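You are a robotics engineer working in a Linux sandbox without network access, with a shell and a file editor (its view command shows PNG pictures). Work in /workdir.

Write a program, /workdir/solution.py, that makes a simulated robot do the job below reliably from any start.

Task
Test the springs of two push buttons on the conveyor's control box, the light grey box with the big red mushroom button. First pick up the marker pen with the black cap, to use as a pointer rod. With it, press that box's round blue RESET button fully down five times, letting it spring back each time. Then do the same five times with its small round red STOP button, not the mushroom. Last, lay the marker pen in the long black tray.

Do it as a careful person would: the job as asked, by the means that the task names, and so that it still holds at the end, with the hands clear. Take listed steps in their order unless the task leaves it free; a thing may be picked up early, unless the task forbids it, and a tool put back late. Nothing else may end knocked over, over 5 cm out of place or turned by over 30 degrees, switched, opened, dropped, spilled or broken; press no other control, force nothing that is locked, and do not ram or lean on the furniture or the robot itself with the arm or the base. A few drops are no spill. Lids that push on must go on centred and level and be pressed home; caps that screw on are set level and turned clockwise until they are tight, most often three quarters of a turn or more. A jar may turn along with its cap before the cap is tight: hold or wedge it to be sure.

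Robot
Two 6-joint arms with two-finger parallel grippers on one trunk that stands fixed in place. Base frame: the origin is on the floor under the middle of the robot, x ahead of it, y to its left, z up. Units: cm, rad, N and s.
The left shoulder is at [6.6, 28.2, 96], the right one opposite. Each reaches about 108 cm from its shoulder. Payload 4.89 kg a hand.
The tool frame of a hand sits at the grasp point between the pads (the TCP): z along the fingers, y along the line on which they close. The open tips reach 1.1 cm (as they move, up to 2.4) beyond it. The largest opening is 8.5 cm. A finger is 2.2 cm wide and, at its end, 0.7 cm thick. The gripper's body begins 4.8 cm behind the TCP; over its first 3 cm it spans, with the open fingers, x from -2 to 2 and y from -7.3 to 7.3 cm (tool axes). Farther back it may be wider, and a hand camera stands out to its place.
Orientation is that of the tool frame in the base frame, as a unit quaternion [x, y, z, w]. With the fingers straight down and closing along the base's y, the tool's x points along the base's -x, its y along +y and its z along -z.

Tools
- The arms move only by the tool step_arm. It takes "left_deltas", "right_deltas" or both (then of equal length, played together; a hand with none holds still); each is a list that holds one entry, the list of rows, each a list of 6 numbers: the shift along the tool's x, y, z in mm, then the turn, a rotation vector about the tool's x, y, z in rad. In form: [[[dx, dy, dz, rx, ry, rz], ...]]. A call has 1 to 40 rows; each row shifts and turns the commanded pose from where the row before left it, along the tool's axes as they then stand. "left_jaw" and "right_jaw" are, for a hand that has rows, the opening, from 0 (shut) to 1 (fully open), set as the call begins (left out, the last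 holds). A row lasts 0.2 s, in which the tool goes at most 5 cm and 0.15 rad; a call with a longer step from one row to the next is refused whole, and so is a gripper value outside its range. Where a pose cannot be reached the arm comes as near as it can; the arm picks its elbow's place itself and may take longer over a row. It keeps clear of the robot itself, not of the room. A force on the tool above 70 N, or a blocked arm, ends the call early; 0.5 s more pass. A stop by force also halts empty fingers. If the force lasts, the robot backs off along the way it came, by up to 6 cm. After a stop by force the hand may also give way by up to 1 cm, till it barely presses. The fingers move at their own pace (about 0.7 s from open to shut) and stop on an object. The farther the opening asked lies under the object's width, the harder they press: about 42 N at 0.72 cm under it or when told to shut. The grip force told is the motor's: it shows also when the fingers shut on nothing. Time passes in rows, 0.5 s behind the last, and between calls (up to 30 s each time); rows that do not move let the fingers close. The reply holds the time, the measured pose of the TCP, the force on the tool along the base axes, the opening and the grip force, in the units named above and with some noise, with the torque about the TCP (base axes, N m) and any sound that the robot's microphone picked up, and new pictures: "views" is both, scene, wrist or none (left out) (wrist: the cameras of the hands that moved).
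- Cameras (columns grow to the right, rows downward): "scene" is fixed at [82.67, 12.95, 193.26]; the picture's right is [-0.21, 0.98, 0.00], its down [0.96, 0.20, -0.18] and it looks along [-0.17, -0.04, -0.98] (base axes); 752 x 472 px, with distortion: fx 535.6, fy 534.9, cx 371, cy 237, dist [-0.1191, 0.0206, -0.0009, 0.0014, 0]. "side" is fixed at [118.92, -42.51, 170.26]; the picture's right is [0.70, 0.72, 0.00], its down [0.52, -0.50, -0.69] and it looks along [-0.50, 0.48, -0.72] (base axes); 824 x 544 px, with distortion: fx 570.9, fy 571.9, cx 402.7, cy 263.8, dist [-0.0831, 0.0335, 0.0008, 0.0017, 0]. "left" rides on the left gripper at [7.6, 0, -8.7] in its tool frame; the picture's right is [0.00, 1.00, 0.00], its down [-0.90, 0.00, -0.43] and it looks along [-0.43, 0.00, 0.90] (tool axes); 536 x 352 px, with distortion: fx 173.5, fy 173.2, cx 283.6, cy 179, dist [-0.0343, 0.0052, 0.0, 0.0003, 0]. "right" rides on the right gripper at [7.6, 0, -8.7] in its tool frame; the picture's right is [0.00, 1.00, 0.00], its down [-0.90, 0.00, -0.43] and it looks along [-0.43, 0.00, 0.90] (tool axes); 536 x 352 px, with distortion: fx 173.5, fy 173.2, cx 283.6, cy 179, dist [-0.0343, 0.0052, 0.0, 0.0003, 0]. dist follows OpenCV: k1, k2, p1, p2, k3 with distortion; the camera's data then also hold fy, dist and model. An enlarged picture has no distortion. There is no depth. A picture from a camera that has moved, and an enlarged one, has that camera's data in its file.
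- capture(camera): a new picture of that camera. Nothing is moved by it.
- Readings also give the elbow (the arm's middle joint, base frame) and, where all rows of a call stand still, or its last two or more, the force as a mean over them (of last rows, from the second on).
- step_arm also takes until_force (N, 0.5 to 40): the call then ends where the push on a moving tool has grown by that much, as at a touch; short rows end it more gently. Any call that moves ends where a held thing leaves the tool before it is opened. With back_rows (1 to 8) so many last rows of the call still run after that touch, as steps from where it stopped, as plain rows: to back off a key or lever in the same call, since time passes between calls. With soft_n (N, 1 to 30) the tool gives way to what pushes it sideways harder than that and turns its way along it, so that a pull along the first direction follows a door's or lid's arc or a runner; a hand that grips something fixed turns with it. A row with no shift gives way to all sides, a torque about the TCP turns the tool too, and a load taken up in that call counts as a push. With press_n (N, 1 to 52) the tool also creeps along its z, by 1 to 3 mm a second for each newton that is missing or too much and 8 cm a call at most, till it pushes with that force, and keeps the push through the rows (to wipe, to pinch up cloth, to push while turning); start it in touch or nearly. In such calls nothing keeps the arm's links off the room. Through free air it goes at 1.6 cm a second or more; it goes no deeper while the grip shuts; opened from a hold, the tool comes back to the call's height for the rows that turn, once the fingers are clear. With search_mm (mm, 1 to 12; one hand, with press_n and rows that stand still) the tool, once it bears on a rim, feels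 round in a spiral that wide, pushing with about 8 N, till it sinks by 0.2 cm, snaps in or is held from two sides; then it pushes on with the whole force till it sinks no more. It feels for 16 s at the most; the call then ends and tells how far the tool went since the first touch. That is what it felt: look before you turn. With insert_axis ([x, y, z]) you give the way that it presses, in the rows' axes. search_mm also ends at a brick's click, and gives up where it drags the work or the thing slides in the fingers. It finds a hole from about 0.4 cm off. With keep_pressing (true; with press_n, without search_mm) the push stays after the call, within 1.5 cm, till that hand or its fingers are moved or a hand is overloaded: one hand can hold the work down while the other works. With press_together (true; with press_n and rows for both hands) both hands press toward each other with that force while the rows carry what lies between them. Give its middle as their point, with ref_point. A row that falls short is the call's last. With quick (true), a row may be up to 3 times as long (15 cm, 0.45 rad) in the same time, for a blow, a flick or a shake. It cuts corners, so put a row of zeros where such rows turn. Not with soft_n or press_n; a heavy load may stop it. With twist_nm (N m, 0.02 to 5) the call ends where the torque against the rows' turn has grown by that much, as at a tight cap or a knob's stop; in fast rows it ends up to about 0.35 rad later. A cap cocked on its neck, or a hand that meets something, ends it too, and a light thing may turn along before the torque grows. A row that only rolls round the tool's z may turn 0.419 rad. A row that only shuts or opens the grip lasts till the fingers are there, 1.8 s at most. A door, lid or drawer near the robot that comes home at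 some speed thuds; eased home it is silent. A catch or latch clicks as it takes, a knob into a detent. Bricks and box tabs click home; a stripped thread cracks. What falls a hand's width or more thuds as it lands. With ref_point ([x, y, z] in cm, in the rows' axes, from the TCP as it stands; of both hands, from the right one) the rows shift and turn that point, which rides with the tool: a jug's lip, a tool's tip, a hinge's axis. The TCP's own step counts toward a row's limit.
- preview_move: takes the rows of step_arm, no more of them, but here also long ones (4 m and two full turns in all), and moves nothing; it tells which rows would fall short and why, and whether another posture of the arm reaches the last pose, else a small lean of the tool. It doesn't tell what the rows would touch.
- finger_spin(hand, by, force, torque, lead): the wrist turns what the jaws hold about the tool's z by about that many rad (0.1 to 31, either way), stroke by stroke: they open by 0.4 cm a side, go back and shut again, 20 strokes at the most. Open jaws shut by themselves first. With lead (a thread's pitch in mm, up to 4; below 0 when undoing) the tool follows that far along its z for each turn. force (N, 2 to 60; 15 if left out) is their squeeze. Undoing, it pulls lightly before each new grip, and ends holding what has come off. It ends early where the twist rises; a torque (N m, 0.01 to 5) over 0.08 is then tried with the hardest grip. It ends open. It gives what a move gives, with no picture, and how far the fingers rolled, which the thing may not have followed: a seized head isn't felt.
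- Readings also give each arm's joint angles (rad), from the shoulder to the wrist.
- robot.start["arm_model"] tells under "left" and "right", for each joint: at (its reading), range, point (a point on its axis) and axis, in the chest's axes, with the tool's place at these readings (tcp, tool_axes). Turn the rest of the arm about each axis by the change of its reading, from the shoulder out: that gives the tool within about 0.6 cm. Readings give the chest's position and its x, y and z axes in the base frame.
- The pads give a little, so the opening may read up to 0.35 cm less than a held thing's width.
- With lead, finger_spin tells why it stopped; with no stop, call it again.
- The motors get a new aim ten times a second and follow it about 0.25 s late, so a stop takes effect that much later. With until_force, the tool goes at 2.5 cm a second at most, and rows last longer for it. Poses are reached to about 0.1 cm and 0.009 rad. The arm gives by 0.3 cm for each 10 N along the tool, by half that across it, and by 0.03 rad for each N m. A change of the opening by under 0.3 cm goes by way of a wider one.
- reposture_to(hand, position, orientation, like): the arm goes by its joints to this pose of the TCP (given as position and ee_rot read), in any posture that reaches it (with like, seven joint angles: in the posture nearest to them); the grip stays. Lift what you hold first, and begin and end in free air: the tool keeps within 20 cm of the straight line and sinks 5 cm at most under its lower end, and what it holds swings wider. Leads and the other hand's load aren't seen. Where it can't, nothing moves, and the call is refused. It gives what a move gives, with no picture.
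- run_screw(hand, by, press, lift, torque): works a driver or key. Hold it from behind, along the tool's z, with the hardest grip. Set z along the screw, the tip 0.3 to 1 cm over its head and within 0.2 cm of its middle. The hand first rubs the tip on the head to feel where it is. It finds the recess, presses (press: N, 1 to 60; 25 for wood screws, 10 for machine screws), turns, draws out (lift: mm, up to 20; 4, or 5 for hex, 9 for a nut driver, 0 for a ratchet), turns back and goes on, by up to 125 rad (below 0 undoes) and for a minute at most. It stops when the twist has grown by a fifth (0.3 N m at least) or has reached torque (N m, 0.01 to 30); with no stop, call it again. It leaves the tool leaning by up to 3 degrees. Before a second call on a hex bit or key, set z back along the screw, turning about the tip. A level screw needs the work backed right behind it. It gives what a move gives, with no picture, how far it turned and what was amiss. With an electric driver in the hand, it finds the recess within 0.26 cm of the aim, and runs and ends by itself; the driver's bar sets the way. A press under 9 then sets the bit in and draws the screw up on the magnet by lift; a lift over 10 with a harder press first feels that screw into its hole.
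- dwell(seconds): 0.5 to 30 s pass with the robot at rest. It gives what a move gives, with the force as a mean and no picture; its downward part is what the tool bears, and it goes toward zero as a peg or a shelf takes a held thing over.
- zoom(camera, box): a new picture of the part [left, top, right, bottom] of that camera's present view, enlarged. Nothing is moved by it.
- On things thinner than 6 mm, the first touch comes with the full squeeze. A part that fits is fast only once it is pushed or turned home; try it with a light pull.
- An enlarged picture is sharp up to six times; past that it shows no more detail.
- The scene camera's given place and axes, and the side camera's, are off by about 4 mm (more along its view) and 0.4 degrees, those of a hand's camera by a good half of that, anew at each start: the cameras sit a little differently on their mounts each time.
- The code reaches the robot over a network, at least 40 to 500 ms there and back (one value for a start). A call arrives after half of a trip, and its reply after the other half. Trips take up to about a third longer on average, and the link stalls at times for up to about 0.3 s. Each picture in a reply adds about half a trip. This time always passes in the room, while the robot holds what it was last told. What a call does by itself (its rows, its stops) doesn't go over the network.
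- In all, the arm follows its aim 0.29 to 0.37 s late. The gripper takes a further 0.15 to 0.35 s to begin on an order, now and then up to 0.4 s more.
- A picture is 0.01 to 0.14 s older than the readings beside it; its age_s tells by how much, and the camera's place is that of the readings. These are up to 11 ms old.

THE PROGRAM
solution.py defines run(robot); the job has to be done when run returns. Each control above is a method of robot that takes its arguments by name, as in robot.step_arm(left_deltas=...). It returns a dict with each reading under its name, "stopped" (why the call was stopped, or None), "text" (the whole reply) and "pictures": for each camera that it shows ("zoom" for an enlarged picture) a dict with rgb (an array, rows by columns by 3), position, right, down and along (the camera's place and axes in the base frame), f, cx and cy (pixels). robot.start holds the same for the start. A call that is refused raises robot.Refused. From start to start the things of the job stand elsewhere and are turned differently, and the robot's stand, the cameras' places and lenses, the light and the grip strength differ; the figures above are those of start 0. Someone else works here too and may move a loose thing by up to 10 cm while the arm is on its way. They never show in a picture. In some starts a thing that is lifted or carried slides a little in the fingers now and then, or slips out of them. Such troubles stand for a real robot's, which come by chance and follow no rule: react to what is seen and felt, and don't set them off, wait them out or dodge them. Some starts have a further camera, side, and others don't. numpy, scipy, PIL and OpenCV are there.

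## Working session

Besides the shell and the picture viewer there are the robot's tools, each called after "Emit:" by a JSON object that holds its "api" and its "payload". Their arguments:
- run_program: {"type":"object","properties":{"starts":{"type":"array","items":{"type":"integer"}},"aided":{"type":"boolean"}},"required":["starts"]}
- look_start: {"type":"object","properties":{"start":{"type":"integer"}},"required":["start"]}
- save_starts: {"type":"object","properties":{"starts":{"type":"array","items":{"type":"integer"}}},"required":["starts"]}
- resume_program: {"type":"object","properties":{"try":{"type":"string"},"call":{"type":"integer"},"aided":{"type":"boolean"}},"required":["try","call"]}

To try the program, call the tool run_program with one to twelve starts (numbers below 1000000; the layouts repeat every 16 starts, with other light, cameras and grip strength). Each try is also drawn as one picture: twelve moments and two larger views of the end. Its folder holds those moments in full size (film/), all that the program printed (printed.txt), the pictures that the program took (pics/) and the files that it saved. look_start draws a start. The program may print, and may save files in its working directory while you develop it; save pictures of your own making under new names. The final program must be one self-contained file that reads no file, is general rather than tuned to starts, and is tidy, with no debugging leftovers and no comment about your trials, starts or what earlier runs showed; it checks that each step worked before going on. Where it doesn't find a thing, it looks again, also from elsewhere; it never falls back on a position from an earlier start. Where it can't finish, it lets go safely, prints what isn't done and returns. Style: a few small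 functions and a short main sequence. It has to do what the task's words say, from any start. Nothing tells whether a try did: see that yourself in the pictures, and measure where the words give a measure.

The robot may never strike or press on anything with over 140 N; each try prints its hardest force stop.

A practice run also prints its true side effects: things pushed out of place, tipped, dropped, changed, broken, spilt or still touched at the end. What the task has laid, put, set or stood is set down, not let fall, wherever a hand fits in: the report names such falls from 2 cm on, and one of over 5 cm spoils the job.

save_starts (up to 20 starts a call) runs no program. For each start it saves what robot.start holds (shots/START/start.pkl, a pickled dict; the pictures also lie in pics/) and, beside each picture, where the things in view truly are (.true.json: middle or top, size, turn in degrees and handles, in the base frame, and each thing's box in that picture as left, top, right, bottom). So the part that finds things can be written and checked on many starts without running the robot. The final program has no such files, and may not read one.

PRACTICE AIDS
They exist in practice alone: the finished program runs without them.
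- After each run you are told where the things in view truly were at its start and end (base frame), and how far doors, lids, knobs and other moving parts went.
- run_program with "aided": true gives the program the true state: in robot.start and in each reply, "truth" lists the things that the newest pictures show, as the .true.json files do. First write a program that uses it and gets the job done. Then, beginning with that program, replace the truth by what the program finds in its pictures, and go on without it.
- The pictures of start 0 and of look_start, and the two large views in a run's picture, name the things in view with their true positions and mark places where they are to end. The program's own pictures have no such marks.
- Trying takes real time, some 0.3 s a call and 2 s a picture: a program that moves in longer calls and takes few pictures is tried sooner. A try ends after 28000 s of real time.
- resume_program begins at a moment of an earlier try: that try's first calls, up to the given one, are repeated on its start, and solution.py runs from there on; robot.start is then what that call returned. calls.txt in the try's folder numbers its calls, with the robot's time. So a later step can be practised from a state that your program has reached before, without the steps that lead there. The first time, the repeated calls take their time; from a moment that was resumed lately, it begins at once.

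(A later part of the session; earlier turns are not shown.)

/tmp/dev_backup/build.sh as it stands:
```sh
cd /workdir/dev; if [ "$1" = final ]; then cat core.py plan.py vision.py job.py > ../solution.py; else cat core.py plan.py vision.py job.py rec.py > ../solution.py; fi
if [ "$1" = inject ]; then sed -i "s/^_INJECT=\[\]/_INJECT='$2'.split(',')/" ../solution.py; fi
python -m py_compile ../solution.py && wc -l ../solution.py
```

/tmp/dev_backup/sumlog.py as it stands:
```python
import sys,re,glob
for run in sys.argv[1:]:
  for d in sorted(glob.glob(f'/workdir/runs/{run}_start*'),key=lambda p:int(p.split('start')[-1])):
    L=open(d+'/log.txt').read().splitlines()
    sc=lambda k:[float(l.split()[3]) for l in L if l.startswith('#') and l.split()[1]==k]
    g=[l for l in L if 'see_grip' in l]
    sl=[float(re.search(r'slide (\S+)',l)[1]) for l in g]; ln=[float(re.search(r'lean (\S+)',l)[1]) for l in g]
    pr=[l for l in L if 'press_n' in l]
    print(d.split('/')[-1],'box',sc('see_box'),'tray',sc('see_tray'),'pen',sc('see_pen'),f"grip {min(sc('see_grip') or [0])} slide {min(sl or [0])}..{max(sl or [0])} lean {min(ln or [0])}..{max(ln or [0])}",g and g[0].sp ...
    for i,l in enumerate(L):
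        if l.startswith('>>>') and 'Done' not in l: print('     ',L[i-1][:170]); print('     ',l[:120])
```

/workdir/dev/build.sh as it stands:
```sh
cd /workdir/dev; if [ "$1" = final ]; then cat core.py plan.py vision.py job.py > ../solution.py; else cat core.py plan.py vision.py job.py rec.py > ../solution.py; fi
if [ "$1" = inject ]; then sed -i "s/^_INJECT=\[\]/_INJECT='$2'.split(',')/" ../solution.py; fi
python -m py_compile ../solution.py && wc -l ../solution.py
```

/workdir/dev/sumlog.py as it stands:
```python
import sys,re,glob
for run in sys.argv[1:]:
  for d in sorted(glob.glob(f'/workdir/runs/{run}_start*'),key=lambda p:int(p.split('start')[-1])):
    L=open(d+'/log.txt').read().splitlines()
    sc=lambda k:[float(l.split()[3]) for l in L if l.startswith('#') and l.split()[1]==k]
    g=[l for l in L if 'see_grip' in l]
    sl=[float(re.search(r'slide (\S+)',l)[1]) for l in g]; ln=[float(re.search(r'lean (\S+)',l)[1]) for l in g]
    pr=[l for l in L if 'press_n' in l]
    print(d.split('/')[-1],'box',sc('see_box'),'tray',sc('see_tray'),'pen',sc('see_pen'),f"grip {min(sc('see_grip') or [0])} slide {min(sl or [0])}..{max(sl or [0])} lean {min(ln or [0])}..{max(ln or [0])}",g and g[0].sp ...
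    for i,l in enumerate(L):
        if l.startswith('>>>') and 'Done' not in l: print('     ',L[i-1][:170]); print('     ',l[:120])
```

View /workdir/runs/022_start1007/film.png

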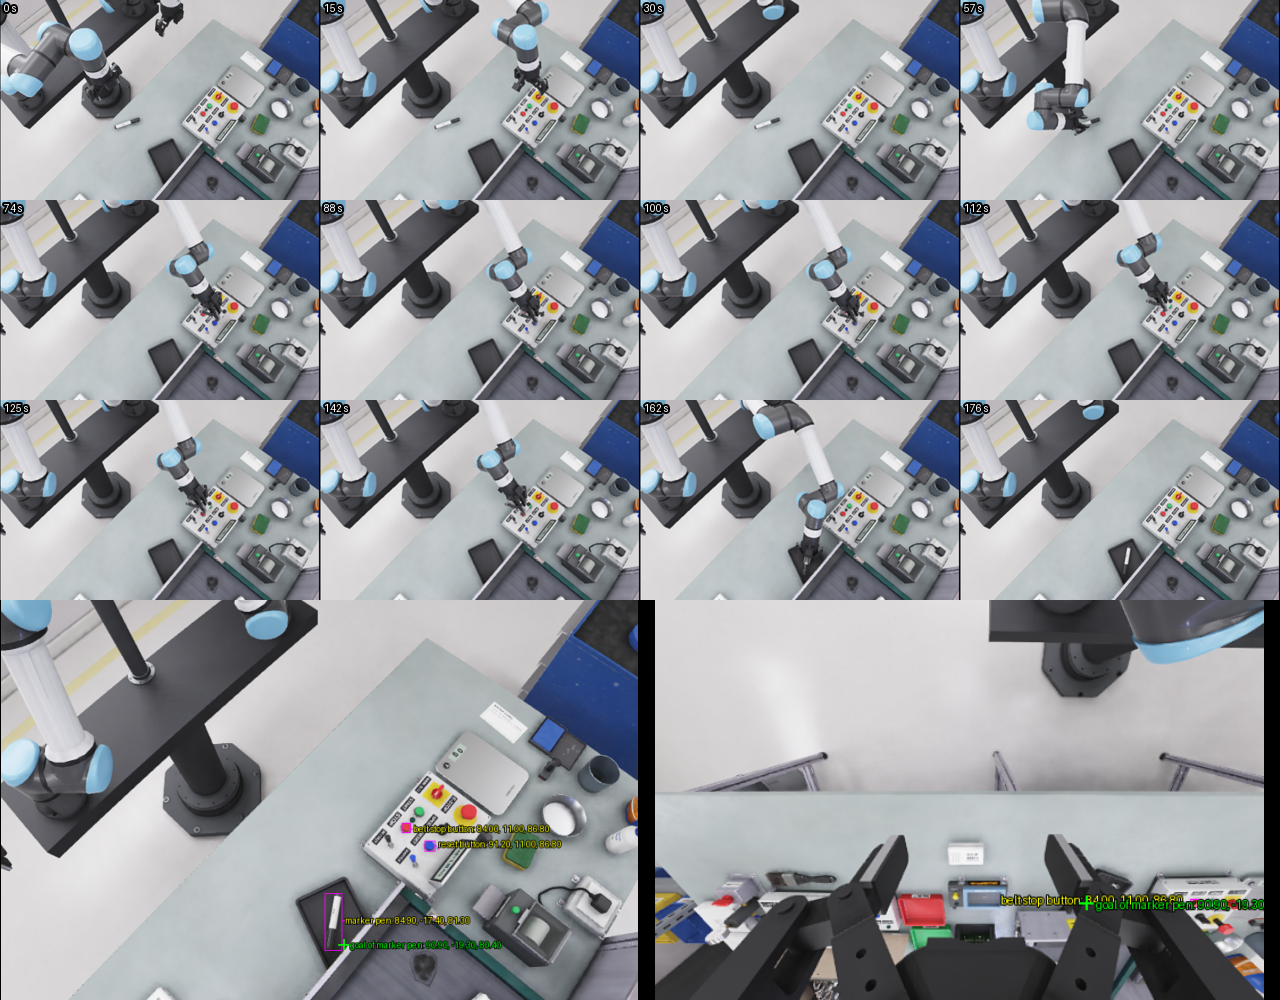

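```bash
cd /workdir; sed -n 28,48p runs/022_start1007/calls.txt | cut -c1-260; for d in runs/022_*; do echo $d press=$(grep -c press_n $d/calls.txt) click=$(grep -c click $d/calls.txt); done
```

```text
28 82.4 s step_arm
29 83.4 s step_arm
30 84.5 s step_arm
31 84.6 s zoom
32 87.6 s step_arm
33 88.7 s step_arm
34 89.7 s step_arm
35 90.8 s step_arm
36 90.9 s zoom
37 94.0 s step_arm
38 95.0 s step_arm
39 96.1 s step_arm
40 97.1 s step_arm
41 97.3 s zoom
42 100.4 s step_arm
43 101.6 s step_arm
44 102.6 s step_arm
45 102.8 s zoom
46 105.8 s step_arm
47 106.8 s step_arm
48 107.8 s step_arm
runs/022_start1000 press=0 click=0
runs/022_start1001 press=0 click=0
runs/022_start1002 press=0 click=0
runs/022_start1003 press=0 click=0
runs/022_start1004 press=0 click=0
runs/022_start1005 press=0 click=0
runs/022_start1006 press=0 click=0
runs/022_start1007 press=0 click=0
runs/022_start1008 press=0 click=0
runs/022_start1009 press=0 click=0
runs/022_start1010 press=0 click=0
runs/022_start1011 press=0 click=0
```

```bash
cd /workdir; cp solution.py /tmp/final_v1.py; sh dev/build.sh
```

```text
1024 ../solution.py
```

Emit:
{"api": "run_program", "payload": {"starts": [1012,1013,1014,1015,1016,1017,1018,1019,1020,1021,1022,1023]}}

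```text
start 1012: the program ran to its end; ended at 179 s after 77 calls; force stops 0; side effects: none; picture: runs/023_start1012/film.png
truly, at the start (base frame, cm): marker pen middle [62.9, -0.9, 80.9], turned -19.0 degrees; reset button middle [81.2, 11.0, 86.8], slid to -0.0 (shut 0.0, open 0.4); belt stop button middle [74.0, 11.0, 86.8], slid to -0.0 (shut 0.0, open 0.4); black parts tray top [78.6, -15.6, 80.4], turned -167.0 degrees; main switch middle [74.5, 23.5, 87.4], turned to 90.0 degrees (shut 0.0, open 90.0); belt start button middle [74.0, 16.5, 86.8], slid to -0.0 (shut 0.0, open 0.4); kitchen scale tare button middle [71.4, 34.5, 81.9], slid to -0.0 (shut 0.0, open 0.2); belt direction switch middle [72.8, 5.0, 88.6], turned to -25.0 degrees (shut -25.0, open 25.0); emergency stop button middle [83.5, 23.5, 88.9], slid to 0.0 (shut 0.0, open 0.8); belt speed dial middle [81.2, 16.5, 87.2], turned to 90.0 degrees (shut 0.0, open 180.0)
truly, at the end (base frame, cm): marker pen middle [73.6, -17.0, 81.3], turned 37.0 degrees; reset button middle [81.2, 11.0, 86.8], slid to -0.0 (shut 0.0, open 0.4); belt stop button middle [74.0, 11.0, 86.8], slid to -0.0 (shut 0.0, open 0.4); black parts tray top [78.6, -15.6, 80.4], turned -167.0 degrees; radio module middle [58.0, -46.5, 81.5], turned -90.0 degrees
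truly, parts that move: reset button slides from 0 (shut) to 4 (open) mm: -0 at the start, -0 to 4 on the way, -0 at the end; belt stop button slides from 0 (shut) to 4 (open) mm: -0 at the start, -0 to 4 on the way, -0 at the end; main switch turns from 0 (shut) to 90 (open) degrees: 90 at the start, 90 to 90 on the way, 90 at the end; belt start button slides from 0 (shut) to 4 (open) mm: -0 at the start, -0 to -0 on the way, -0 at the end; kitchen scale tare button slides from 0 (shut) to 2 (open) mm: -0 at the start, -0 to -0 on the way, -0 at the end; belt direction switch turns from -25 (shut) to 25 (open) degrees: -25 at the start, -25 to -25 on the way, -25 at the end; emergency stop button slides from 0 (shut) to 8 (open) mm: 0 at the start, 0 to 0 on the way, 0 at the end; belt speed dial turns from 0 (shut) to 180 (open) degrees: 90 at the start, 90 to 90 on the way, 90 at the end
Done.

start 1013: the program ran to its end; ended at 169 s after 81 calls; force stops 0; side effects: none; picture: runs/023_start1013/film.png
truly, at the start (base frame, cm): marker pen middle [67.6, 10.2, 80.9], turned -100.0 degrees; reset button middle [86.2, 16.0, 86.8], slid to -0.0 (shut 0.0, open 0.4); belt stop button middle [79.0, 16.0, 86.8], slid to -0.0 (shut 0.0, open 0.4); black parts tray top [72.3, -20.5, 80.4], turned -123.0 degrees; main switch middle [79.5, 28.5, 87.4], turned to 90.0 degrees (shut 0.0, open 90.0); belt start button middle [79.0, 21.5, 86.8], slid to -0.0 (shut 0.0, open 0.4); kitchen scale tare button middle [76.4, 39.5, 81.9], slid to -0.0 (shut 0.0, open 0.2); emergency stop button middle [88.5, 28.5, 88.9], slid to 0.0 (shut 0.0, open 0.8); belt direction switch middle [77.8, 10.0, 88.6], turned to -25.0 degrees (shut -25.0, open 25.0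); belt speed dial middle [86.2, 21.5, 87.2], turned to 90.0 degrees (shut 0.0, open 180.0); parts tray middle [72.3, -20.5, 81.1], turned -123.0 degrees; shuttle switch middle [85.3, 10.0, 88.6], turned to -25.0 degrees (shut -25.0, open 25.0); kitchen scale middle [85.0, 45.0, 80.9], turned -90.0 degrees
truly, at the end (base frame, cm): marker pen middle [72.4, -20.7, 81.3], turned 69.0 degrees; reset button middle [86.2, 16.0, 86.8], slid to -0.0 (shut 0.0, open 0.4); belt stop button middle [79.0, 16.0, 86.8], slid to -0.0 (shut 0.0, open 0.4); black parts tray top [72.3, -20.5, 80.4], turned -123.0 degrees; radio module middle [48.6, -45.0, 81.5], turned -90.0 degrees
truly, parts that move: reset button slides from 0 (shut) to 4 (open) mm: -0 at the start, -0 to 4 on the way, -0 at the end; belt stop button slides from 0 (shut) to 4 (open) mm: -0 at the start, -0 to 4 on the way, -0 at the end; main switch turns from 0 (shut) to 90 (open) degrees: 90 at the start, 90 to 90 on the way, 90 at the end; belt start button slides from 0 (shut) to 4 (open) mm: -0 at the start, -0 to -0 on the way, -0 at the end; kitchen scale tare button slides from 0 (shut) to 2 (open) mm: -0 at the start, -0 to -0 on the way, -0 at the end; emergency stop button slides from 0 (shut) to 8 (open) mm: 0 at the start, 0 to 0 on the way, 0 at the end; belt direction switch turns from -25 (shut) to 25 (open) degrees: -25 at the start, -25 to -25 on the way, -25 at the end; belt speed dial turns from 0 (shut) to 180 (open) degrees: 90 at the start, 90 to 90 on the way, 90 at the end
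Done.

start 1014: the program ran to its end; ended at 174 s after 77 calls; force stops 0; side effects: none; picture: runs/023_start1014/film.png
truly, at the start (base frame, cm): marker pen middle [58.4, -3.1, 80.9], turned 114.0 degrees; reset button middle [86.2, 16.0, 86.8], slid to -0.0 (shut 0.0, open 0.4); belt stop button middle [79.0, 16.0, 86.8], slid to -0.0 (shut 0.0, open 0.4); black parts tray top [60.3, -21.9, 80.4], turned 167.0 degrees; parts tray middle [60.3, -21.9, 81.1], turned 167.0 degrees; main switch middle [79.5, 28.5, 87.4], turned to 90.0 degrees (shut 0.0, open 90.0); belt start button middle [79.0, 21.5, 86.8], slid to -0.0 (shut 0.0, open 0.4); belt direction switch middle [77.8, 10.0, 88.6], turned to -25.0 degrees (shut -25.0, open 25.0)
truly, at the end (base frame, cm): marker pen middle [59.7, -22.0, 81.3], turned -1.0 degrees; reset button middle [86.2, 16.0, 86.8], slid to -0.0 (shut 0.0, open 0.4); belt stop button middle [79.0, 16.0, 86.8], slid to -0.0 (shut 0.0, open 0.4); black parts tray top [60.3, -21.9, 80.4], turned 167.0 degrees
truly, parts that move: reset button slides from 0 (shut) to 4 (open) mm: -0 at the start, -0 to 4 on the way, -0 at the end; belt stop button slides from 0 (shut) to 4 (open) mm: -0 at the start, -0 to 4 on the way, -0 at the end; main switch turns from 0 (shut) to 90 (open) degrees: 90 at the start, 90 to 90 on the way, 90 at the end; belt start button slides from 0 (shut) to 4 (open) mm: -0 at the start, -0 to -0 on the way, -0 at the end; belt direction switch turns from -25 (shut) to 25 (open) degrees: -25 at the start, -25 to -25 on the way, -25 at the end; shuttle switch turns from -25 (shut) to 25 (open) degrees: -25 at the start, -25 to -25 on the way, -25 at the end; belt speed dial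 turns from 0 (shut) to 180 (open) degrees: 90 at the start, 90 to 90 on the way, 90 at the end; emergency stop button slides from 0 (shut) to 8 (open) mm: 0 at the start, 0 to 0 on the way, 0 at the end
Done.

start 1015: the program ran to its end; ended at 153 s after 76 calls; force stops 0; side effects: none; picture: runs/023_start1015/film.png
truly, at the start (base frame, cm): marker pen middle [62.1, -17.1, 80.9], turned -85.0 degrees; reset button middle [91.2, 16.0, 86.8], slid to -0.0 (shut 0.0, open 0.4); belt stop button middle [84.0, 16.0, 86.8], slid to -0.0 (shut 0.0, open 0.4); black parts tray top [83.8, -9.0, 80.4], turned 89.0 degrees; radio module middle [58.8, -45.0, 81.5], turned -90.0 degrees; main switch middle [84.5, 28.5, 87.4], turned to 90.0 degrees (shut 0.0, open 90.0); kitchen scale tare button middle [81.4, 39.5, 81.9], slid to -0.0 (shut 0.0, open 0.2); belt start button middle [84.0, 21.5, 86.8], slid to -0.0 (shut 0.0, open 0.4)
truly, at the end (base frame, cm): marker pen middle [83.8, -9.6, 81.3], turned -67.0 degrees; reset button middle [91.2, 16.0, 86.8], slid to -0.0 (shut 0.0, open 0.4); belt stop button middle [84.0, 16.0, 86.8], slid to -0.0 (shut 0.0, open 0.4); black parts tray top [83.8, -9.0, 80.4], turned 89.0 degrees; radio module middle [58.8, -45.0, 81.5], turned -90.0 degrees
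truly, parts that move: reset button slides from 0 (shut) to 4 (open) mm: -0 at the start, -0 to 4 on the way, -0 at the end; belt stop button slides from 0 (shut) to 4 (open) mm: -0 at the start, -0 to 4 on the way, -0 at the end; main switch turns from 0 (shut) to 90 (open) degrees: 90 at the start, 90 to 90 on the way, 90 at the end; kitchen scale tare button slides from 0 (shut) to 2 (open) mm: -0 at the start, -0 to -0 on the way, -0 at the end; belt start button slides from 0 (shut) to 4 (open) mm: -0 at the start, -0 to -0 on the way, -0 at the end; belt direction switch turns from -25 (shut) to 25 (open) degrees: -25 at the start, -25 to -25 on the way, -25 at the end; shuttle switch turns from -25 (shut) to 25 (open) degrees: -25 at the start, -25 to -25 on the way, -25 at the end; belt speed dial turns from 0 (shut) to 180 (open) degrees: 90 at the start, 90 to 90 on the way, 90 at the end
Done.

start 1016: the program ran to its end; ended at 213 s after 89 calls; force stops 0; side effects: none; picture: runs/023_start1016/film.png
truly, at the start (base frame, cm): marker pen middle [52.2, -12.8, 80.9], turned 54.0 degrees; reset button middle [81.2, 21.0, 86.8], slid to -0.0 (shut 0.0, open 0.4); belt stop button middle [74.0, 21.0, 86.8], slid to -0.0 (shut 0.0, open 0.4); black parts tray top [76.7, -9.0, 80.4], turned -77.0 degrees; main switch middle [74.5, 33.5, 87.4], turned to 90.0 degrees (shut 0.0, open 90.0); radio module middle [58.0, -36.7, 81.5], turned -90.0 degrees; belt start button middle [74.0, 26.5, 86.8], slid to -0.0 (shut 0.0, open 0.4); parts tray middle [76.7, -9.0, 81.1], turned -77.0 degrees; kitchen scale tare button middle [71.4, 44.5, 81.9], slid to -0.0 (shut 0.0, open 0.2); emergency stop button middle [83.5, 33.5, 88.9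], slid to 0.0 (shut 0.0, open 0.8); belt direction switch middle [72.8, 15.0, 88.6], turned to -25.0 degrees (shut -25.0, open 25.0); belt speed dial middle [81.2, 26.5, 87.2], turned to 90.0 degrees (shut 0.0, open 180.0)
truly, at the end (base frame, cm): marker pen middle [75.1, -5.2, 81.2], turned -64.0 degrees; reset button middle [81.2, 21.0, 86.8], slid to -0.0 (shut 0.0, open 0.4); belt stop button middle [74.0, 21.0, 86.8], slid to -0.0 (shut 0.0, open 0.4); black parts tray top [76.7, -9.0, 80.4], turned -77.0 degrees
truly, parts that move: reset button slides from 0 (shut) to 4 (open) mm: -0 at the start, -0 to 4 on the way, -0 at the end; belt stop button slides from 0 (shut) to 4 (open) mm: -0 at the start, -0 to 4 on the way, -0 at the end; main switch turns from 0 (shut) to 90 (open) degrees: 90 at the start, 90 to 90 on the way, 90 at the end; belt start button slides from 0 (shut) to 4 (open) mm: -0 at the start, -0 to -0 on the way, -0 at the end; kitchen scale tare button slides from 0 (shut) to 2 (open) mm: -0 at the start, -0 to -0 on the way, -0 at the end; emergency stop button slides from 0 (shut) to 8 (open) mm: 0 at the start, 0 to 0 on the way, 0 at the end; belt direction switch turns from -25 (shut) to 25 (open) degrees: -25 at the start, -25 to -25 on the way, -25 at the end; belt speed dial turns from 0 (shut) to 180 (open) degrees: 90 at the start, 90 to 90 on the way, 90 at the end
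Trying again: the pen slipped out of the fingers
Done.

start 1017: the program ran to its end; ended at 168 s after 79 calls; force stops 0; side effects: none; picture: runs/023_start1017/film.png
truly, at the start (base frame, cm): marker pen middle [50.8, 12.1, 80.9], turned 8.0 degrees; reset button middle [86.2, 16.0, 86.8], slid to -0.0 (shut 0.0, open 0.4); belt stop button middle [79.0, 16.0, 86.8], slid to -0.0 (shut 0.0, open 0.4); black parts tray top [99.0, -20.4, 93.3], turned -10.0 degrees
truly, at the end (base frame, cm): marker pen middle [98.9, -20.5, 94.2], turned -22.0 degrees; reset button middle [86.2, 16.0, 86.8], slid to -0.0 (shut 0.0, open 0.4); belt stop button middle [79.0, 16.0, 86.8], slid to -0.0 (shut 0.0, open 0.4); black parts tray top [99.0, -20.4, 93.3], turned -10.0 degrees; radio module middle [63.0, -50.5, 81.5], turned -90.0 degrees
truly, parts that move: reset button slides from 0 (shut) to 4 (open) mm: -0 at the start, -0 to 4 on the way, -0 at the end; belt stop button slides from 0 (shut) to 4 (open) mm: -0 at the start, -0 to 4 on the way, -0 at the end; belt direction switch turns from -25 (shut) to 25 (open) degrees: -25 at the start, -25 to -25 on the way, -25 at the end; belt start button slides from 0 (shut) to 4 (open) mm: -0 at the start, -0 to -0 on the way, -0 at the end; shuttle switch turns from -25 (shut) to 25 (open) degrees: -25 at the start, -25 to -25 on the way, -25 at the end; main switch turns from 0 (shut) to 90 (open) degrees: 90 at the start, 90 to 90 on the way, 90 at the end; belt speed dial turns from 0 (shut) to 180 (open) degrees: 90 at the start, 90 to 90 on the way, 90 at the end; emergency stop button slides from 0 (shut) to 8 (open) mm: 0 at the start, 0 to 0 on the way, 0 at the end
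Done.

start 1018: the program ran to its end; ended at 174 s after 78 calls; force stops 0; side effects: none; picture: runs/023_start1018/film.png
truly, at the start (base frame, cm): marker pen middle [59.9, 22.1, 80.9], turned 9.0 degrees; reset button middle [86.2, 21.0, 86.8], slid to -0.0 (shut 0.0, open 0.4); belt stop button middle [79.0, 21.0, 86.8], slid to -0.0 (shut 0.0, open 0.4); black parts tray top [57.0, 2.0, 80.4], turned 1.0 degrees; main switch middle [79.5, 33.5, 87.4], turned to 90.0 degrees (shut 0.0, open 90.0); belt start button middle [79.0, 26.5, 86.8], slid to -0.0 (shut 0.0, open 0.4); belt direction switch middle [77.8, 15.0, 88.6], turned to -25.0 degrees (shut -25.0, open 25.0); parts tray middle [57.0, 2.0, 81.1], turned 1.0 degrees; kitchen scale tare button middle [76.4, 44.5, 81.9], slid to -0.0 (shut 0.0, open 0.2); belt speed dial middle [86.2, 26.5, 87.2], turned to 90.0 degrees (shut 0.0, open 180.0); emergency stop button middle [88.5, 33.5, 88.9], slid to 0.0 (shut 0.0, open 0.8)
truly, at the end (base frame, cm): marker pen middle [57.1, 2.0, 81.3], turned -179.0 degrees; reset button middle [86.2, 21.0, 86.8], slid to -0.0 (shut 0.0, open 0.4); belt stop button middle [79.0, 21.0, 86.8], slid to -0.0 (shut 0.0, open 0.4); black parts tray top [57.0, 2.0, 80.4], turned 1.0 degrees; radio module middle [49.5, -40.0, 81.5], turned -90.0 degrees
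truly, parts that move: reset button slides from 0 (shut) to 4 (open) mm: -0 at the start, -0 to 4 on the way, -0 at the end; belt stop button slides from 0 (shut) to 4 (open) mm: -0 at the start, -0 to 4 on the way, -0 at the end; main switch turns from 0 (shut) to 90 (open) degrees: 90 at the start, 90 to 90 on the way, 90 at the end; belt start button slides from 0 (shut) to 4 (open) mm: -0 at the start, -0 to -0 on the way, -0 at the end; belt direction switch turns from -25 (shut) to 25 (open) degrees: -25 at the start, -25 to -25 on the way, -25 at the end; kitchen scale tare button slides from 0 (shut) to 2 (open) mm: -0 at the start, -0 to -0 on the way, -0 at the end; belt speed dial turns from 0 (shut) to 180 (open) degrees: 90 at the start, 90 to 90 on the way, 90 at the end; emergency stop button slides from 0 (shut) to 8 (open) mm: 0 at the start, 0 to 0 on the way, 0 at the end
Done.

start 1019: the program ran to its end; ended at 162 s after 82 calls; force stops 0; side effects: none; picture: runs/023_start1019/film.png
truly, at the start (base frame, cm): marker pen middle [64.7, -7.5, 80.9], turned -155.0 degrees; reset button middle [91.2, 21.0, 86.8], slid to -0.0 (shut 0.0, open 0.4); belt stop button middle [84.0, 21.0, 86.8], slid to -0.0 (shut 0.0, open 0.4); black parts tray top [86.9, -11.8, 80.4], turned -82.0 degrees
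truly, at the end (base frame, cm): marker pen middle [84.9, -7.6, 81.3], turned -70.0 degrees; reset button middle [91.2, 21.0, 86.8], slid to -0.0 (shut 0.0, open 0.4); belt stop button middle [84.0, 21.0, 86.8], slid to -0.0 (shut 0.0, open 0.4); black parts tray top [86.9, -11.8, 80.4], turned -82.0 degrees
truly, parts that move: reset button slides from 0 (shut) to 4 (open) mm: -0 at the start, -0 to 4 on the way, -0 at the end; belt stop button slides from 0 (shut) to 4 (open) mm: -0 at the start, -0 to 4 on the way, -0 at the end; belt direction switch turns from -25 (shut) to 25 (open) degrees: -25 at the start, -25 to -25 on the way, -25 at the end; belt start button slides from 0 (shut) to 4 (open) mm: -0 at the start, -0 to -0 on the way, -0 at the end; main switch turns from 0 (shut) to 90 (open) degrees: 90 at the start, 90 to 90 on the way, 90 at the end; belt speed dial turns from 0 (shut) to 180 (open) degrees: 90 at the start, 90 to 90 on the way, 90 at the end; shuttle switch turns from -25 (shut) to 25 (open) degrees: -25 at the start, -25 to -25 on the way, -25 at the end; emergency stop button slides from 0 (shut) to 8 (open) mm: 0 at the start, 0 to 0 on the way, 0 at the end
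Done.

start 1020: the program ran to its end; ended at 278 s after 66 calls; force stops 0; side effects: start key was pressed out of turn; picture: runs/023_start1020/film.png
truly, at the start (base frame, cm): marker pen middle [50.4, 25.9, 80.9], turned -40.0 degrees; reset button middle [81.2, 21.0, 86.8], slid to -0.0 (shut 0.0, open 0.4); belt stop button middle [74.0, 21.0, 86.8], slid to -0.0 (shut 0.0, open 0.4); black parts tray top [80.5, -11.2, 80.4], turned 144.0 degrees; main switch middle [74.5, 33.5, 87.4], turned to 90.0 degrees (shut 0.0, open 90.0); kitchen scale tare button middle [71.4, 44.5, 81.9], slid to -0.0 (shut 0.0, open 0.2); belt start button middle [74.0, 26.5, 86.8], slid to -0.0 (shut 0.0, open 0.4); emergency stop button middle [83.5, 33.5, 88.9], slid to 0.0 (shut 0.0, open 0.8); belt speed dial middle [81.2, 26.5, 87.2], turned to 90.0 degrees (shut 0.0, open 180.0); kitchen scale middle [80.0, 50.0, 80.9], turned -90.0 degrees; belt direction switch middle [72.8, 15.0, 88.6], turned to -25.0 degrees (shut -25.0, open 25.0)
truly, at the end (base frame, cm): marker pen middle [83.6, 25.4, 87.0], turned -92.0 degrees; reset button middle [81.2, 21.0, 86.8], slid to -0.0 (shut 0.0, open 0.4); belt stop button middle [74.0, 21.0, 86.8], slid to -0.0 (shut 0.0, open 0.4); black parts tray top [80.5, -11.2, 80.4], turned 144.0 degrees; radio module middle [53.9, -40.0, 81.5], turned -90.0 degrees
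truly, parts that move: reset button slides from 0 (shut) to 4 (open) mm: -0 at the start, -0 to -0 on the way, -0 at the end; belt stop button slides from 0 (shut) to 4 (open) mm: -0 at the start, -0 to -0 on the way, -0 at the end; main switch turns from 0 (shut) to 90 (open) degrees: 90 at the start, 90 to 90 on the way, 90 at the end; kitchen scale tare button slides from 0 (shut) to 2 (open) mm: -0 at the start, -0 to -0 on the way, -0 at the end; belt start button slides from 0 (shut) to 4 (open) mm: -0 at the start, -0 to 3.2 on the way, -0 at the end; emergency stop button slides from 0 (shut) to 8 (open) mm: 0 at the start, 0 to 0 on the way, 0 at the end; belt speed dial turns from 0 (shut) to 180 (open) degrees: 90 at the start, 90 to 90 on the way, 90 at the end; belt direction switch turns from -25 (shut) to 25 (open) degrees: -25 at the start, -25 to -25 on the way, -25 at the end
Trying again: the pen slipped out of the fingers
Trying again: the fingers met something above the pen
Trying again: the fingers met something above the pen
Trying again: the pen slipped out of the fingers
Trying again: the pen lies where no hand can take it
Trying again: the pen lies where no hand can take it
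Trying again: the pen lies where no hand can take it
Trying again: the pen lies where no hand can take it
Trying again: the pen lies where no hand can take it
Trying again: the pen lies where no hand can take it
Trying again: the pen lies where no hand can take it
Trying again: the pen lies where no hand can take it
Not done: presses left ['RESET', 'RESET', 'RESET', 'RESET', 'RESET', 'STOP', 'STOP', 'STOP', 'STOP', 'STOP']; the pen was not seen to lie in the tray.

start 1021: the program ran to its end; ended at 196 s after 93 calls; force stops 0; side effects: none; picture: runs/023_start1021/film.png
truly, at the start (base frame, cm): marker pen middle [55.0, -1.1, 80.9], turned -171.0 degrees; reset button middle [91.2, 11.0, 86.8], slid to -0.0 (shut 0.0, open 0.4); belt stop button middle [84.0, 11.0, 86.8], slid to -0.0 (shut 0.0, open 0.4); black parts tray top [78.4, -22.9, 80.4], turned -39.0 degrees; parts tray middle [78.4, -22.9, 81.1], turned -39.0 degrees; main switch middle [84.5, 23.5, 87.4], turned to 90.0 degrees (shut 0.0, open 90.0); radio module middle [53.6, -50.0, 81.5], turned -90.0 degrees
truly, at the end (base frame, cm): marker pen middle [78.4, -22.9, 81.3], turned -62.0 degrees; reset button middle [91.2, 11.0, 86.8], slid to -0.0 (shut 0.0, open 0.4); belt stop button middle [84.0, 11.0, 86.8], slid to -0.0 (shut 0.0, open 0.4); black parts tray top [78.4, -22.9, 80.4], turned -39.0 degrees; radio module middle [53.6, -50.0, 81.5], turned -90.0 degrees
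truly, parts that move: reset button slides from 0 (shut) to 4 (open) mm: -0 at the start, -0 to 4 on the way, -0 at the end; belt stop button slides from 0 (shut) to 4 (open) mm: -0 at the start, -0 to 4 on the way, -0 at the end; main switch turns from 0 (shut) to 90 (open) degrees: 90 at the start, 90 to 90 on the way, 90 at the end; belt direction switch turns from -25 (shut) to 25 (open) degrees: -25 at the start, -25 to -25 on the way, -25 at the end; belt start button slides from 0 (shut) to 4 (open) mm: -0 at the start, -0 to -0 on the way, -0 at the end; shuttle switch turns from -25 (shut) to 25 (open) degrees: -25 at the start, -25 to -25 on the way, -25 at the end; belt speed dial turns from 0 (shut) to 180 (open) degrees: 90 at the start, 90 to 90 on the way, 90 at the end; emergency stop button slides from 0 (shut) to 8 (open) mm: 0 at the start, 0 to 0 on the way, 0 at the end
Trying again: the fingers did not close on the pen
Done.

start 1022: the program ran to its end; ended at 156 s after 77 calls; force stops 0; side effects: none; picture: runs/023_start1022/film.png
truly, at the start (base frame, cm): marker pen middle [60.5, 14.0, 80.9], turned -57.0 degrees; reset button middle [81.2, 16.0, 86.8], slid to -0.0 (shut 0.0, open 0.4); belt stop button middle [74.0, 16.0, 86.8], slid to -0.0 (shut 0.0, open 0.4); black parts tray top [67.9, -22.8, 80.4], turned 62.0 degrees; parts tray middle [67.9, -22.8, 81.1], turned 62.0 degrees; belt direction switch middle [72.8, 10.0, 88.6], turned to -25.0 degrees (shut -25.0, open 25.0); main switch middle [74.5, 28.5, 87.4], turned to 90.0 degrees (shut 0.0, open 90.0); shuttle switch middle [80.3, 10.0, 88.6], turned to -25.0 degrees (shut -25.0, open 25.0); belt start button middle [74.0, 21.5, 86.8], slid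 to -0.0 (shut 0.0, open 0.4)
truly, at the end (base frame, cm): marker pen middle [67.7, -22.7, 81.3], turned -106.0 degrees; reset button middle [81.2, 16.0, 86.8], slid to -0.0 (shut 0.0, open 0.4); belt stop button middle [74.0, 16.0, 86.8], slid to -0.0 (shut 0.0, open 0.4); black parts tray top [67.9, -22.8, 80.4], turned 62.0 degrees; radio module middle [46.5, -45.0, 81.5], turned -90.0 degrees
truly, parts that move: reset button slides from 0 (shut) to 4 (open) mm: -0 at the start, -0 to 4 on the way, -0 at the end; belt stop button slides from 0 (shut) to 4 (open) mm: -0 at the start, -0 to 4 on the way, -0 at the end; belt direction switch turns from -25 (shut) to 25 (open) degrees: -25 at the start, -25 to -25 on the way, -25 at the end; main switch turns from 0 (shut) to 90 (open) degrees: 90 at the start, 90 to 90 on the way, 90 at the end; shuttle switch turns from -25 (shut) to 25 (open) degrees: -25 at the start, -25 to -25 on the way, -25 at the end; belt start button slides from 0 (shut) to 4 (open) mm: -0 at the start, -0 to -0 on the way, -0 at the end; belt speed dial turns from 0 (shut) to 180 (open) degrees: 90 at the start, 90 to 90 on the way, 90 at the end; emergency stop button slides from 0 (shut) to 8 (open) mm: 0 at the start, 0 to 0 on the way, 0 at the end
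Done.

start 1023: the program ran to its end; ended at 269 s after 102 calls; force stops 0; side effects: none; picture: runs/023_start1023/film.png
truly, at the start (base frame, cm): marker pen middle [57.7, -16.5, 80.9], turned 61.0 degrees; reset button middle [91.2, 11.0, 86.8], slid to -0.0 (shut 0.0, open 0.4); belt stop button middle [84.0, 11.0, 86.8], slid to -0.0 (shut 0.0, open 0.4); black parts tray top [90.9, -19.3, 80.4], turned -23.0 degrees; main switch middle [84.5, 23.5, 87.4], turned to 90.0 degrees (shut 0.0, open 90.0); belt start button middle [84.0, 16.5, 86.8], slid to -0.0 (shut 0.0, open 0.4)
truly, at the end (base frame, cm): marker pen middle [85.3, -16.8, 81.3], turned -59.0 degrees; reset button middle [91.2, 11.0, 86.8], slid to -0.0 (shut 0.0, open 0.4); belt stop button middle [84.0, 11.0, 86.8], slid to -0.0 (shut 0.0, open 0.4); black parts tray top [90.9, -19.3, 80.4], turned -23.0 degrees
truly, parts that move: reset button slides from 0 (shut) to 4 (open) mm: -0 at the start, -0 to 4 on the way, -0 at the end; belt stop button slides from 0 (shut) to 4 (open) mm: -0 at the start, -0 to 4 on the way, -0 at the end; main switch turns from 0 (shut) to 90 (open) degrees: 90 at the start, 90 to 90 on the way, 90 at the end; belt start button slides from 0 (shut) to 4 (open) mm: -0 at the start, -0 to -0 on the way, -0 at the end; belt direction switch turns from -25 (shut) to 25 (open) degrees: -25 at the start, -25 to -25 on the way, -25 at the end; shuttle switch turns from -25 (shut) to 25 (open) degrees: -25 at the start, -25 to -25 on the way, -25 at the end; belt speed dial turns from 0 (shut) to 180 (open) degrees: 90 at the start, 90 to 90 on the way, 90 at the end; emergency stop button slides from 0 (shut) to 8 (open) mm: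 0 at the start, 0 to 0 on the way, 0 at the end
Trying again: the pen slipped out of the fingers
Trying again: the pen slipped out of the fingers
Done.
```

```bash
cd /workdir; python dev/sumlog.py 023 | grep -v "no hand" | cut -c1-230; echo; cut -c1-230 runs/023_start1020/log.txt | head -48; ls runs/023_start1020/pics
```

```text
023_start1012 box [0.87, 0.92, 0.85] tray [0.65, 0.32, 0.66] pen [0.71, 0.75, 0.69] grip 0.34 slide -0.09..0.1 lean 39.1..41.4 right  end 1 presses 10 clicks 10
023_start1013 box [0.81, 0.87, 0.78] tray [0.7, 0.66, 0.7] pen [0.63, 0.77, 0.65] grip 0.25 slide 0.9..1.43 lean 44.3..47.6 left end -1 presses 10 clicks 10
023_start1014 box [0.85, 0.87, 0.78] tray [0.73, 0.66, 0.74] pen [0.68, 0.69, 0.71] grip 0.24 slide -0.17..-0.02 lean 39.7..41.5 left  end 1 presses 10 clicks 10
023_start1015 box [0.9, 0.87, 0.77] tray [0.63, 0.52, 0.63] pen [0.61, 0.67, 0.64] grip 0.31 slide 0.13..0.26 lean 39.3..40.0 left  end 1 presses 10 clicks 10
023_start1016 box [0.69, 0.86, 0.78] tray [0.52, 0.52, 0.48, 0.52] pen [0.71, 0.75, 0.55, 0.67, 0.62] grip 0.32 slide -0.06..0.37 lean 37.7..40.6 left  end 1 presses 10 clicks 10
        #19 t=68.3 left 29 {} p=[64.29, 2.33, 97.1] F=[-0.9, -0.3, 0.2] w=0.0 thud stopped in row 16 (left hand): the held thing left the tool;  
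      >>> Trying again: the pen slipped out of the fingers
023_start1017 box [0.71, 0.89, 0.85] tray [0.78, 0.64, 0.78] pen [0.69, 0.71, 0.67] grip 0.35 slide -0.07..0.1 lean 36.0..41.5 right  end 1 presses 10 clicks 10
023_start1018 box [0.92, 0.89, 0.84] tray [0.81, 0.63, 0.82] pen [0.77, 0.72, 0.76] grip 0.33 slide 0.0..0.37 lean 39.1..42.3 right  end 1 presses 10 clicks 10
023_start1019 box [0.84, 0.89, 0.82] tray [0.72, 0.49, 0.72] pen [0.65, 0.74, 0.71] grip 0.35 slide 0.15..0.65 lean 35.2..41.4 left  end 1 presses 10 clicks 10
023_start1020 box [0.83, 0.89, 0.82] tray [0.51, 0.5, 0.51, 0.51, 0.51, 0.51, 0.51, 0.51, 0.51, 0.51, 0.51, 0.51] pen [0.66, 0.72, 0.55, 0.65, 0.55, 0.65, 0.55, 0.65, 0.57, 0.57, 0.57, 0.57, 0.57, 0.57, 0.57, 0.57] grip 0.28 slide
        #19 t=68.4 right 29 {} p=[71.12, 22.72, 99.4] F=[0.4, -0.7, -0.4] w=0.01  stopped in row 22 (right hand): the held thing left the tool  
      >>> Trying again: the pen slipped out of the fingers
        #27 t=103.1 left 34 {'until_force': 4} p=[70.73, 25.38, 89.51] F=[-0.1, -0.8, 2.2] w=4.08 click stopped in row 16 (left hand): the force on the tool changed  
      >>> Trying again: the fingers met something above the pen
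        #36 t=136.9 left 34 {'until_force': 4} p=[70.69, 25.44, 89.47] F=[-0.4, 0.0, 2.8] w=4.08 click stopped in row 16 (left hand): the force on the tool changed  
      >>> Trying again: the fingers met something above the pen
        #49 t=177.8 left 24 {} p=[77.44, 21.87, 99.93] F=[0.5, 0.3, 0.4] w=0.03  stopped in row 21 (left hand): the held thing left the tool;  
      >>> Trying again: the pen slipped out of the fingers
      #52 see_pen scene 0.57  at [83.7, 25.3, 86.6] [-0.01, -1.0, 0.0] (5.2s)
      #54 see_pen scene 0.57  at [83.7, 25.3, 86.6] [-0.01, -1.0, 0.0] (4.2s)
      #56 see_pen scene 0.57  at [83.7, 25.2, 86.6] [-0.01, -1.0, -0.0] (4.1s)
      #58 see_pen scene 0.57  at [83.7, 25.3, 86.6] [-0.01, -1.0, -0.0] (5.4s)
      #60 see_pen scene 0.57  at [83.7, 25.3, 86.6] [-0.01, -1.0, -0.0] (5.4s)
      #62 see_pen scene 0.57  at [83.7, 25.3, 86.6] [-0.01, -1.0, -0.0] (5.3s)
      #64 see_pen scene 0.57  at [83.7, 25.3, 86.6] [-0.01, -1.0, -0.0] (5.0s)
      #66 see_pen scene 0.57  at [83.7, 25.3, 86.6] [-0.01, -1.0, -0.0] (5.3s)
      >>> Not done: presses left ['RESET', 'RESET', 'RESET', 'RESET', 'RESET', 'STOP', 'STOP', 'STOP', 'STOP', 'STOP']; the pe
023_start1021 box [0.87, 0.89, 0.83] tray [0.73, 0.72, 0.47, 0.68] pen [0.48, 0.63, 0.63, 0.72, 0.71] grip 0.36 slide -0.07..0.14 lean 39.3..40.7 left  end 1 presses 10 clicks 10
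        #18 t=60.7 left 4 {'left_jaw': 0.32941176470588235} p=[55.96, -1.15, 82.8] F=[-0.3, 0.0, -0.4] w=2.82    
      >>> Trying again: the fingers did not close on the pen
023_start1022 box [0.87, 0.93, 0.88] tray [0.76, 0.65, 0.76] pen [0.72, 0.75, 0.65] grip 0.35 slide -0.02..0.22 lean 38.7..40.6 left  end 1 presses 10 clicks 10
023_start1023 box [0.8, 0.87, 0.8] tray [0.56, 0.57, 0.57, 0.35, 0.49] pen [0.63, 0.72, 0.64, 0.72, 0.64, 0.72, 0.64] grip 0.35 slide 0.09..0.42 lean 37.8..39.6 left  end 1 presses 10 clicks 10
        #19 t=70.3 left 28 {} p=[61.38, -13.66, 91.16] F=[0.0, -0.2, 1.0] w=0.02  stopped in row 7 (left hand): the held thing left the tool;   
      >>> Trying again: the pen slipped out of the fingers
        #32 t=116.8 left 28 {} p=[63.28, -11.9, 92.32] F=[0.8, -0.2, 0.0] w=0.0  stopped in row 9 (left hand): the held thing left the tool;   
      >>> Trying again: the pen slipped out of the fingers

#3 see_box scene 0.83  at [73.7, 20.69, 81.02] (1.5s)
#5 see_box left 0.89  at [73.94, 21.1, 79.88] (1.5s)
#7 see_box left 0.82  at [74.29, 20.73, 79.49] (0.9s)
#9 see_tray scene 0.51  at [80.5, -11.8, 79.7] 144 (10.6s)
#10 see_pen scene 0.66  at [50.7, 25.8, 80.6] [0.76, -0.65, -0.0] (12.7s)
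  #11 t=49.0 right 33 {'right_jaw': 0.47058823529411764} p=[50.14, 26.36, 89.34] F=[-0.7, 1.0, -0.7] w=3.96    
#12 see_pen right 0.72  at [50.5, 26.2, 80.8] [0.75, -0.66, 0.0] (2.9s)
  #14 t=57.8 right 34 {'until_force': 4} p=[49.89, 26.86, 82.44] F=[-1.0, 0.4, 0.9] w=3.96  stopped in row 24 (right hand): the force on the tool change  
  #16 t=60.8 right 4 {'right_jaw': 0.0} p=[49.85, 26.75, 82.56] F=[0.2, 0.9, -0.4] w=1.7    
#17 see_grip right 0.32  | slide 0.13 lean 40.0 end 1 (0.5s)
  #19 t=68.4 right 29 {} p=[71.12, 22.72, 99.4] F=[0.4, -0.7, -0.4] w=0.01  stopped in row 22 (right hand): the held thing left the tool  
>>> Trying again: the pen slipped out of the fingers
#21 see_tray scene 0.50  at [80.5, -11.8, 79.7] 144 (4.3s)
#22 see_pen scene 0.55  at [70.9, 24.6, 86.6] [0.22, -0.98, 0.0] (5.1s)
  #23 t=93.8 left 20 {'left_jaw': 0.47058823529411764} p=[70.53, 25.19, 95.28] F=[0.9, 0.0, -0.3] w=4.07    
#24 see_pen left 0.65  at [70.8, 24.7, 86.6] [0.2, -0.98, 0.0] (3.9s)
  #27 t=103.1 left 34 {'until_force': 4} p=[70.73, 25.38, 89.51] F=[-0.1, -0.8, 2.2] w=4.08 click stopped in row 16 (left hand): the force on the tool changed  
>>> Trying again: the fingers met something above the pen
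#30 see_tray scene 0.51  at [80.5, -11.8, 79.7] 144 (6.7s)
#31 see_pen scene 0.55  at [70.9, 24.6, 86.6] [0.22, -0.98, 0.0] (8.1s)
  #32 t=127.4 left 20 {'left_jaw': 0.47058823529411764} p=[70.62, 25.2, 95.56] F=[0.1, 0.1, -0.4] w=4.05    
#33 see_pen left 0.65  at [70.8, 24.7, 86.6] [0.2, -0.98, 0.0] (3.6s)
  #36 t=136.9 left 34 {'until_force': 4} p=[70.69, 25.44, 89.47] F=[-0.4, 0.0, 2.8] w=4.08 click stopped in row 16 (left hand): the force on the tool changed  
>>> Trying again: the fingers met something above the pen
#39 see_tray scene 0.51  at [80.5, -11.7, 79.7] 144 (3.4s)
#40 see_pen scene 0.55  at [70.9, 24.6, 86.6] [0.22, -0.98, -0.0] (4.9s)
  #41 t=158.7 left 20 {'left_jaw': 0.47058823529411764} p=[71.2, 25.37, 95.42] F=[-0.2, 0.5, -0.9] w=4.02    
#42 see_pen left 0.65  at [70.8, 24.7, 86.6] [0.2, -0.98, 0.0] (4.2s)
  #44 t=167.5 left 34 {'until_force': 4} p=[70.69, 24.91, 89.23] F=[-0.7, -0.7, -0.2] w=4.02 click stopped in row 18 (left hand): the force on the tool changed  
  #46 t=170.2 left 4 {'left_jaw': 0.0} p=[70.74, 25.0, 89.51] F=[0.8, 0.7, 1.0] w=1.63    
#47 see_grip left 0.28  | slide 0.22 lean 31.1 end 1 (0.9s)
  #49 t=177.8 left 24 {} p=[77.44, 21.87, 99.93] F=[0.5, 0.3, 0.4] w=0.03  stopped in row 21 (left hand): the held thing left the tool;  
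>>> Trying again: the pen slipped out of the fingers
#51 see_tray scene 0.51  at [80.5, -11.7, 79.7] 144 (2.7s)
#52 see_pen scene 0.57  at [83.7, 25.3, 86.6] [-0.01, -1.0, 0.0] (5.2s)
>>> Trying again: the pen lies where no hand can take it
#53 see_tray scene 0.51  at [80.5, -11.8, 79.7] 144 (4.2s)
#54 see_pen scene 0.57  at [83.7, 25.3, 86.6] [-0.01, -1.0, 0.0] (4.2s)
>>> Trying again: the pen lies where no hand can take it
#55 see_tray scene 0.51  at [80.5, -11.8, 79.7] 144 (4.1s)
#56 see_pen scene 0.57  at [83.7, 25.2, 86.6] [-0.01, -1.0, -0.0] (4.1s)
>>> Trying again: the pen lies where no hand can take it
#57 see_tray scene 0.51  at [80.5, -11.8, 79.7] 144 (4.1s)
#58 see_pen scene 0.57  at [83.7, 25.3, 86.6] [-0.01, -1.0, -0.0] (5.4s)
>>> Trying again: the pen lies where no hand can take it
#59 see_tray scene 0.51  at [80.5, -11.8, 79.7] 144 (3.7s)
#60 see_pen scene 0.57  at [83.7, 25.3, 86.6] [-0.01, -1.0, -0.0] (5.4s)
>>> Trying again: the pen lies where no hand can take it
000_left.json
000_left.png
000_right.json
000_right.png
000_scene.json
000_scene.png
000_side.json
000_side.png
004_zoom.json
004_zoom.png
007_zoom.json
007_zoom.png
010_zoom.json
010_zoom.png
013_zoom.json
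013_zoom.png
014_zoom.json
014_zoom.png
017_zoom.json
017_zoom.png
023_zoom.json
023_zoom.png
029_zoom.json
029_zoom.png
030_zoom.json
030_zoom.png
033_zoom.json
033_zoom.png
041_zoom.json
041_zoom.png
042_zoom.json
042_zoom.png
045_zoom.json
045_zoom.png
052_zoom.json
052_zoom.png
053_zoom.json
053_zoom.png
057_zoom.json
057_zoom.png
063_zoom.json
063_zoom.png
068_zoom.json
068_zoom.png
069_zoom.json
069_zoom.png
070_zoom.json
070_zoom.png
072_zoom.json
072_zoom.png
073_zoom.json
073_zoom.png
075_zoom.json
075_zoom.png
076_zoom.json
076_zoom.png
078_zoom.json
078_zoom.png
079_zoom.json
079_zoom.png
081_zoom.json
081_zoom.png
082_zoom.json
082_zoom.png
084_zoom.json
084_zoom.png
085_zoom.json
085_zoom.png
087_zoom.json
087_zoom.png
088_zoom.json
088_zoom.png
089_zoom.json
089_zoom.png
```

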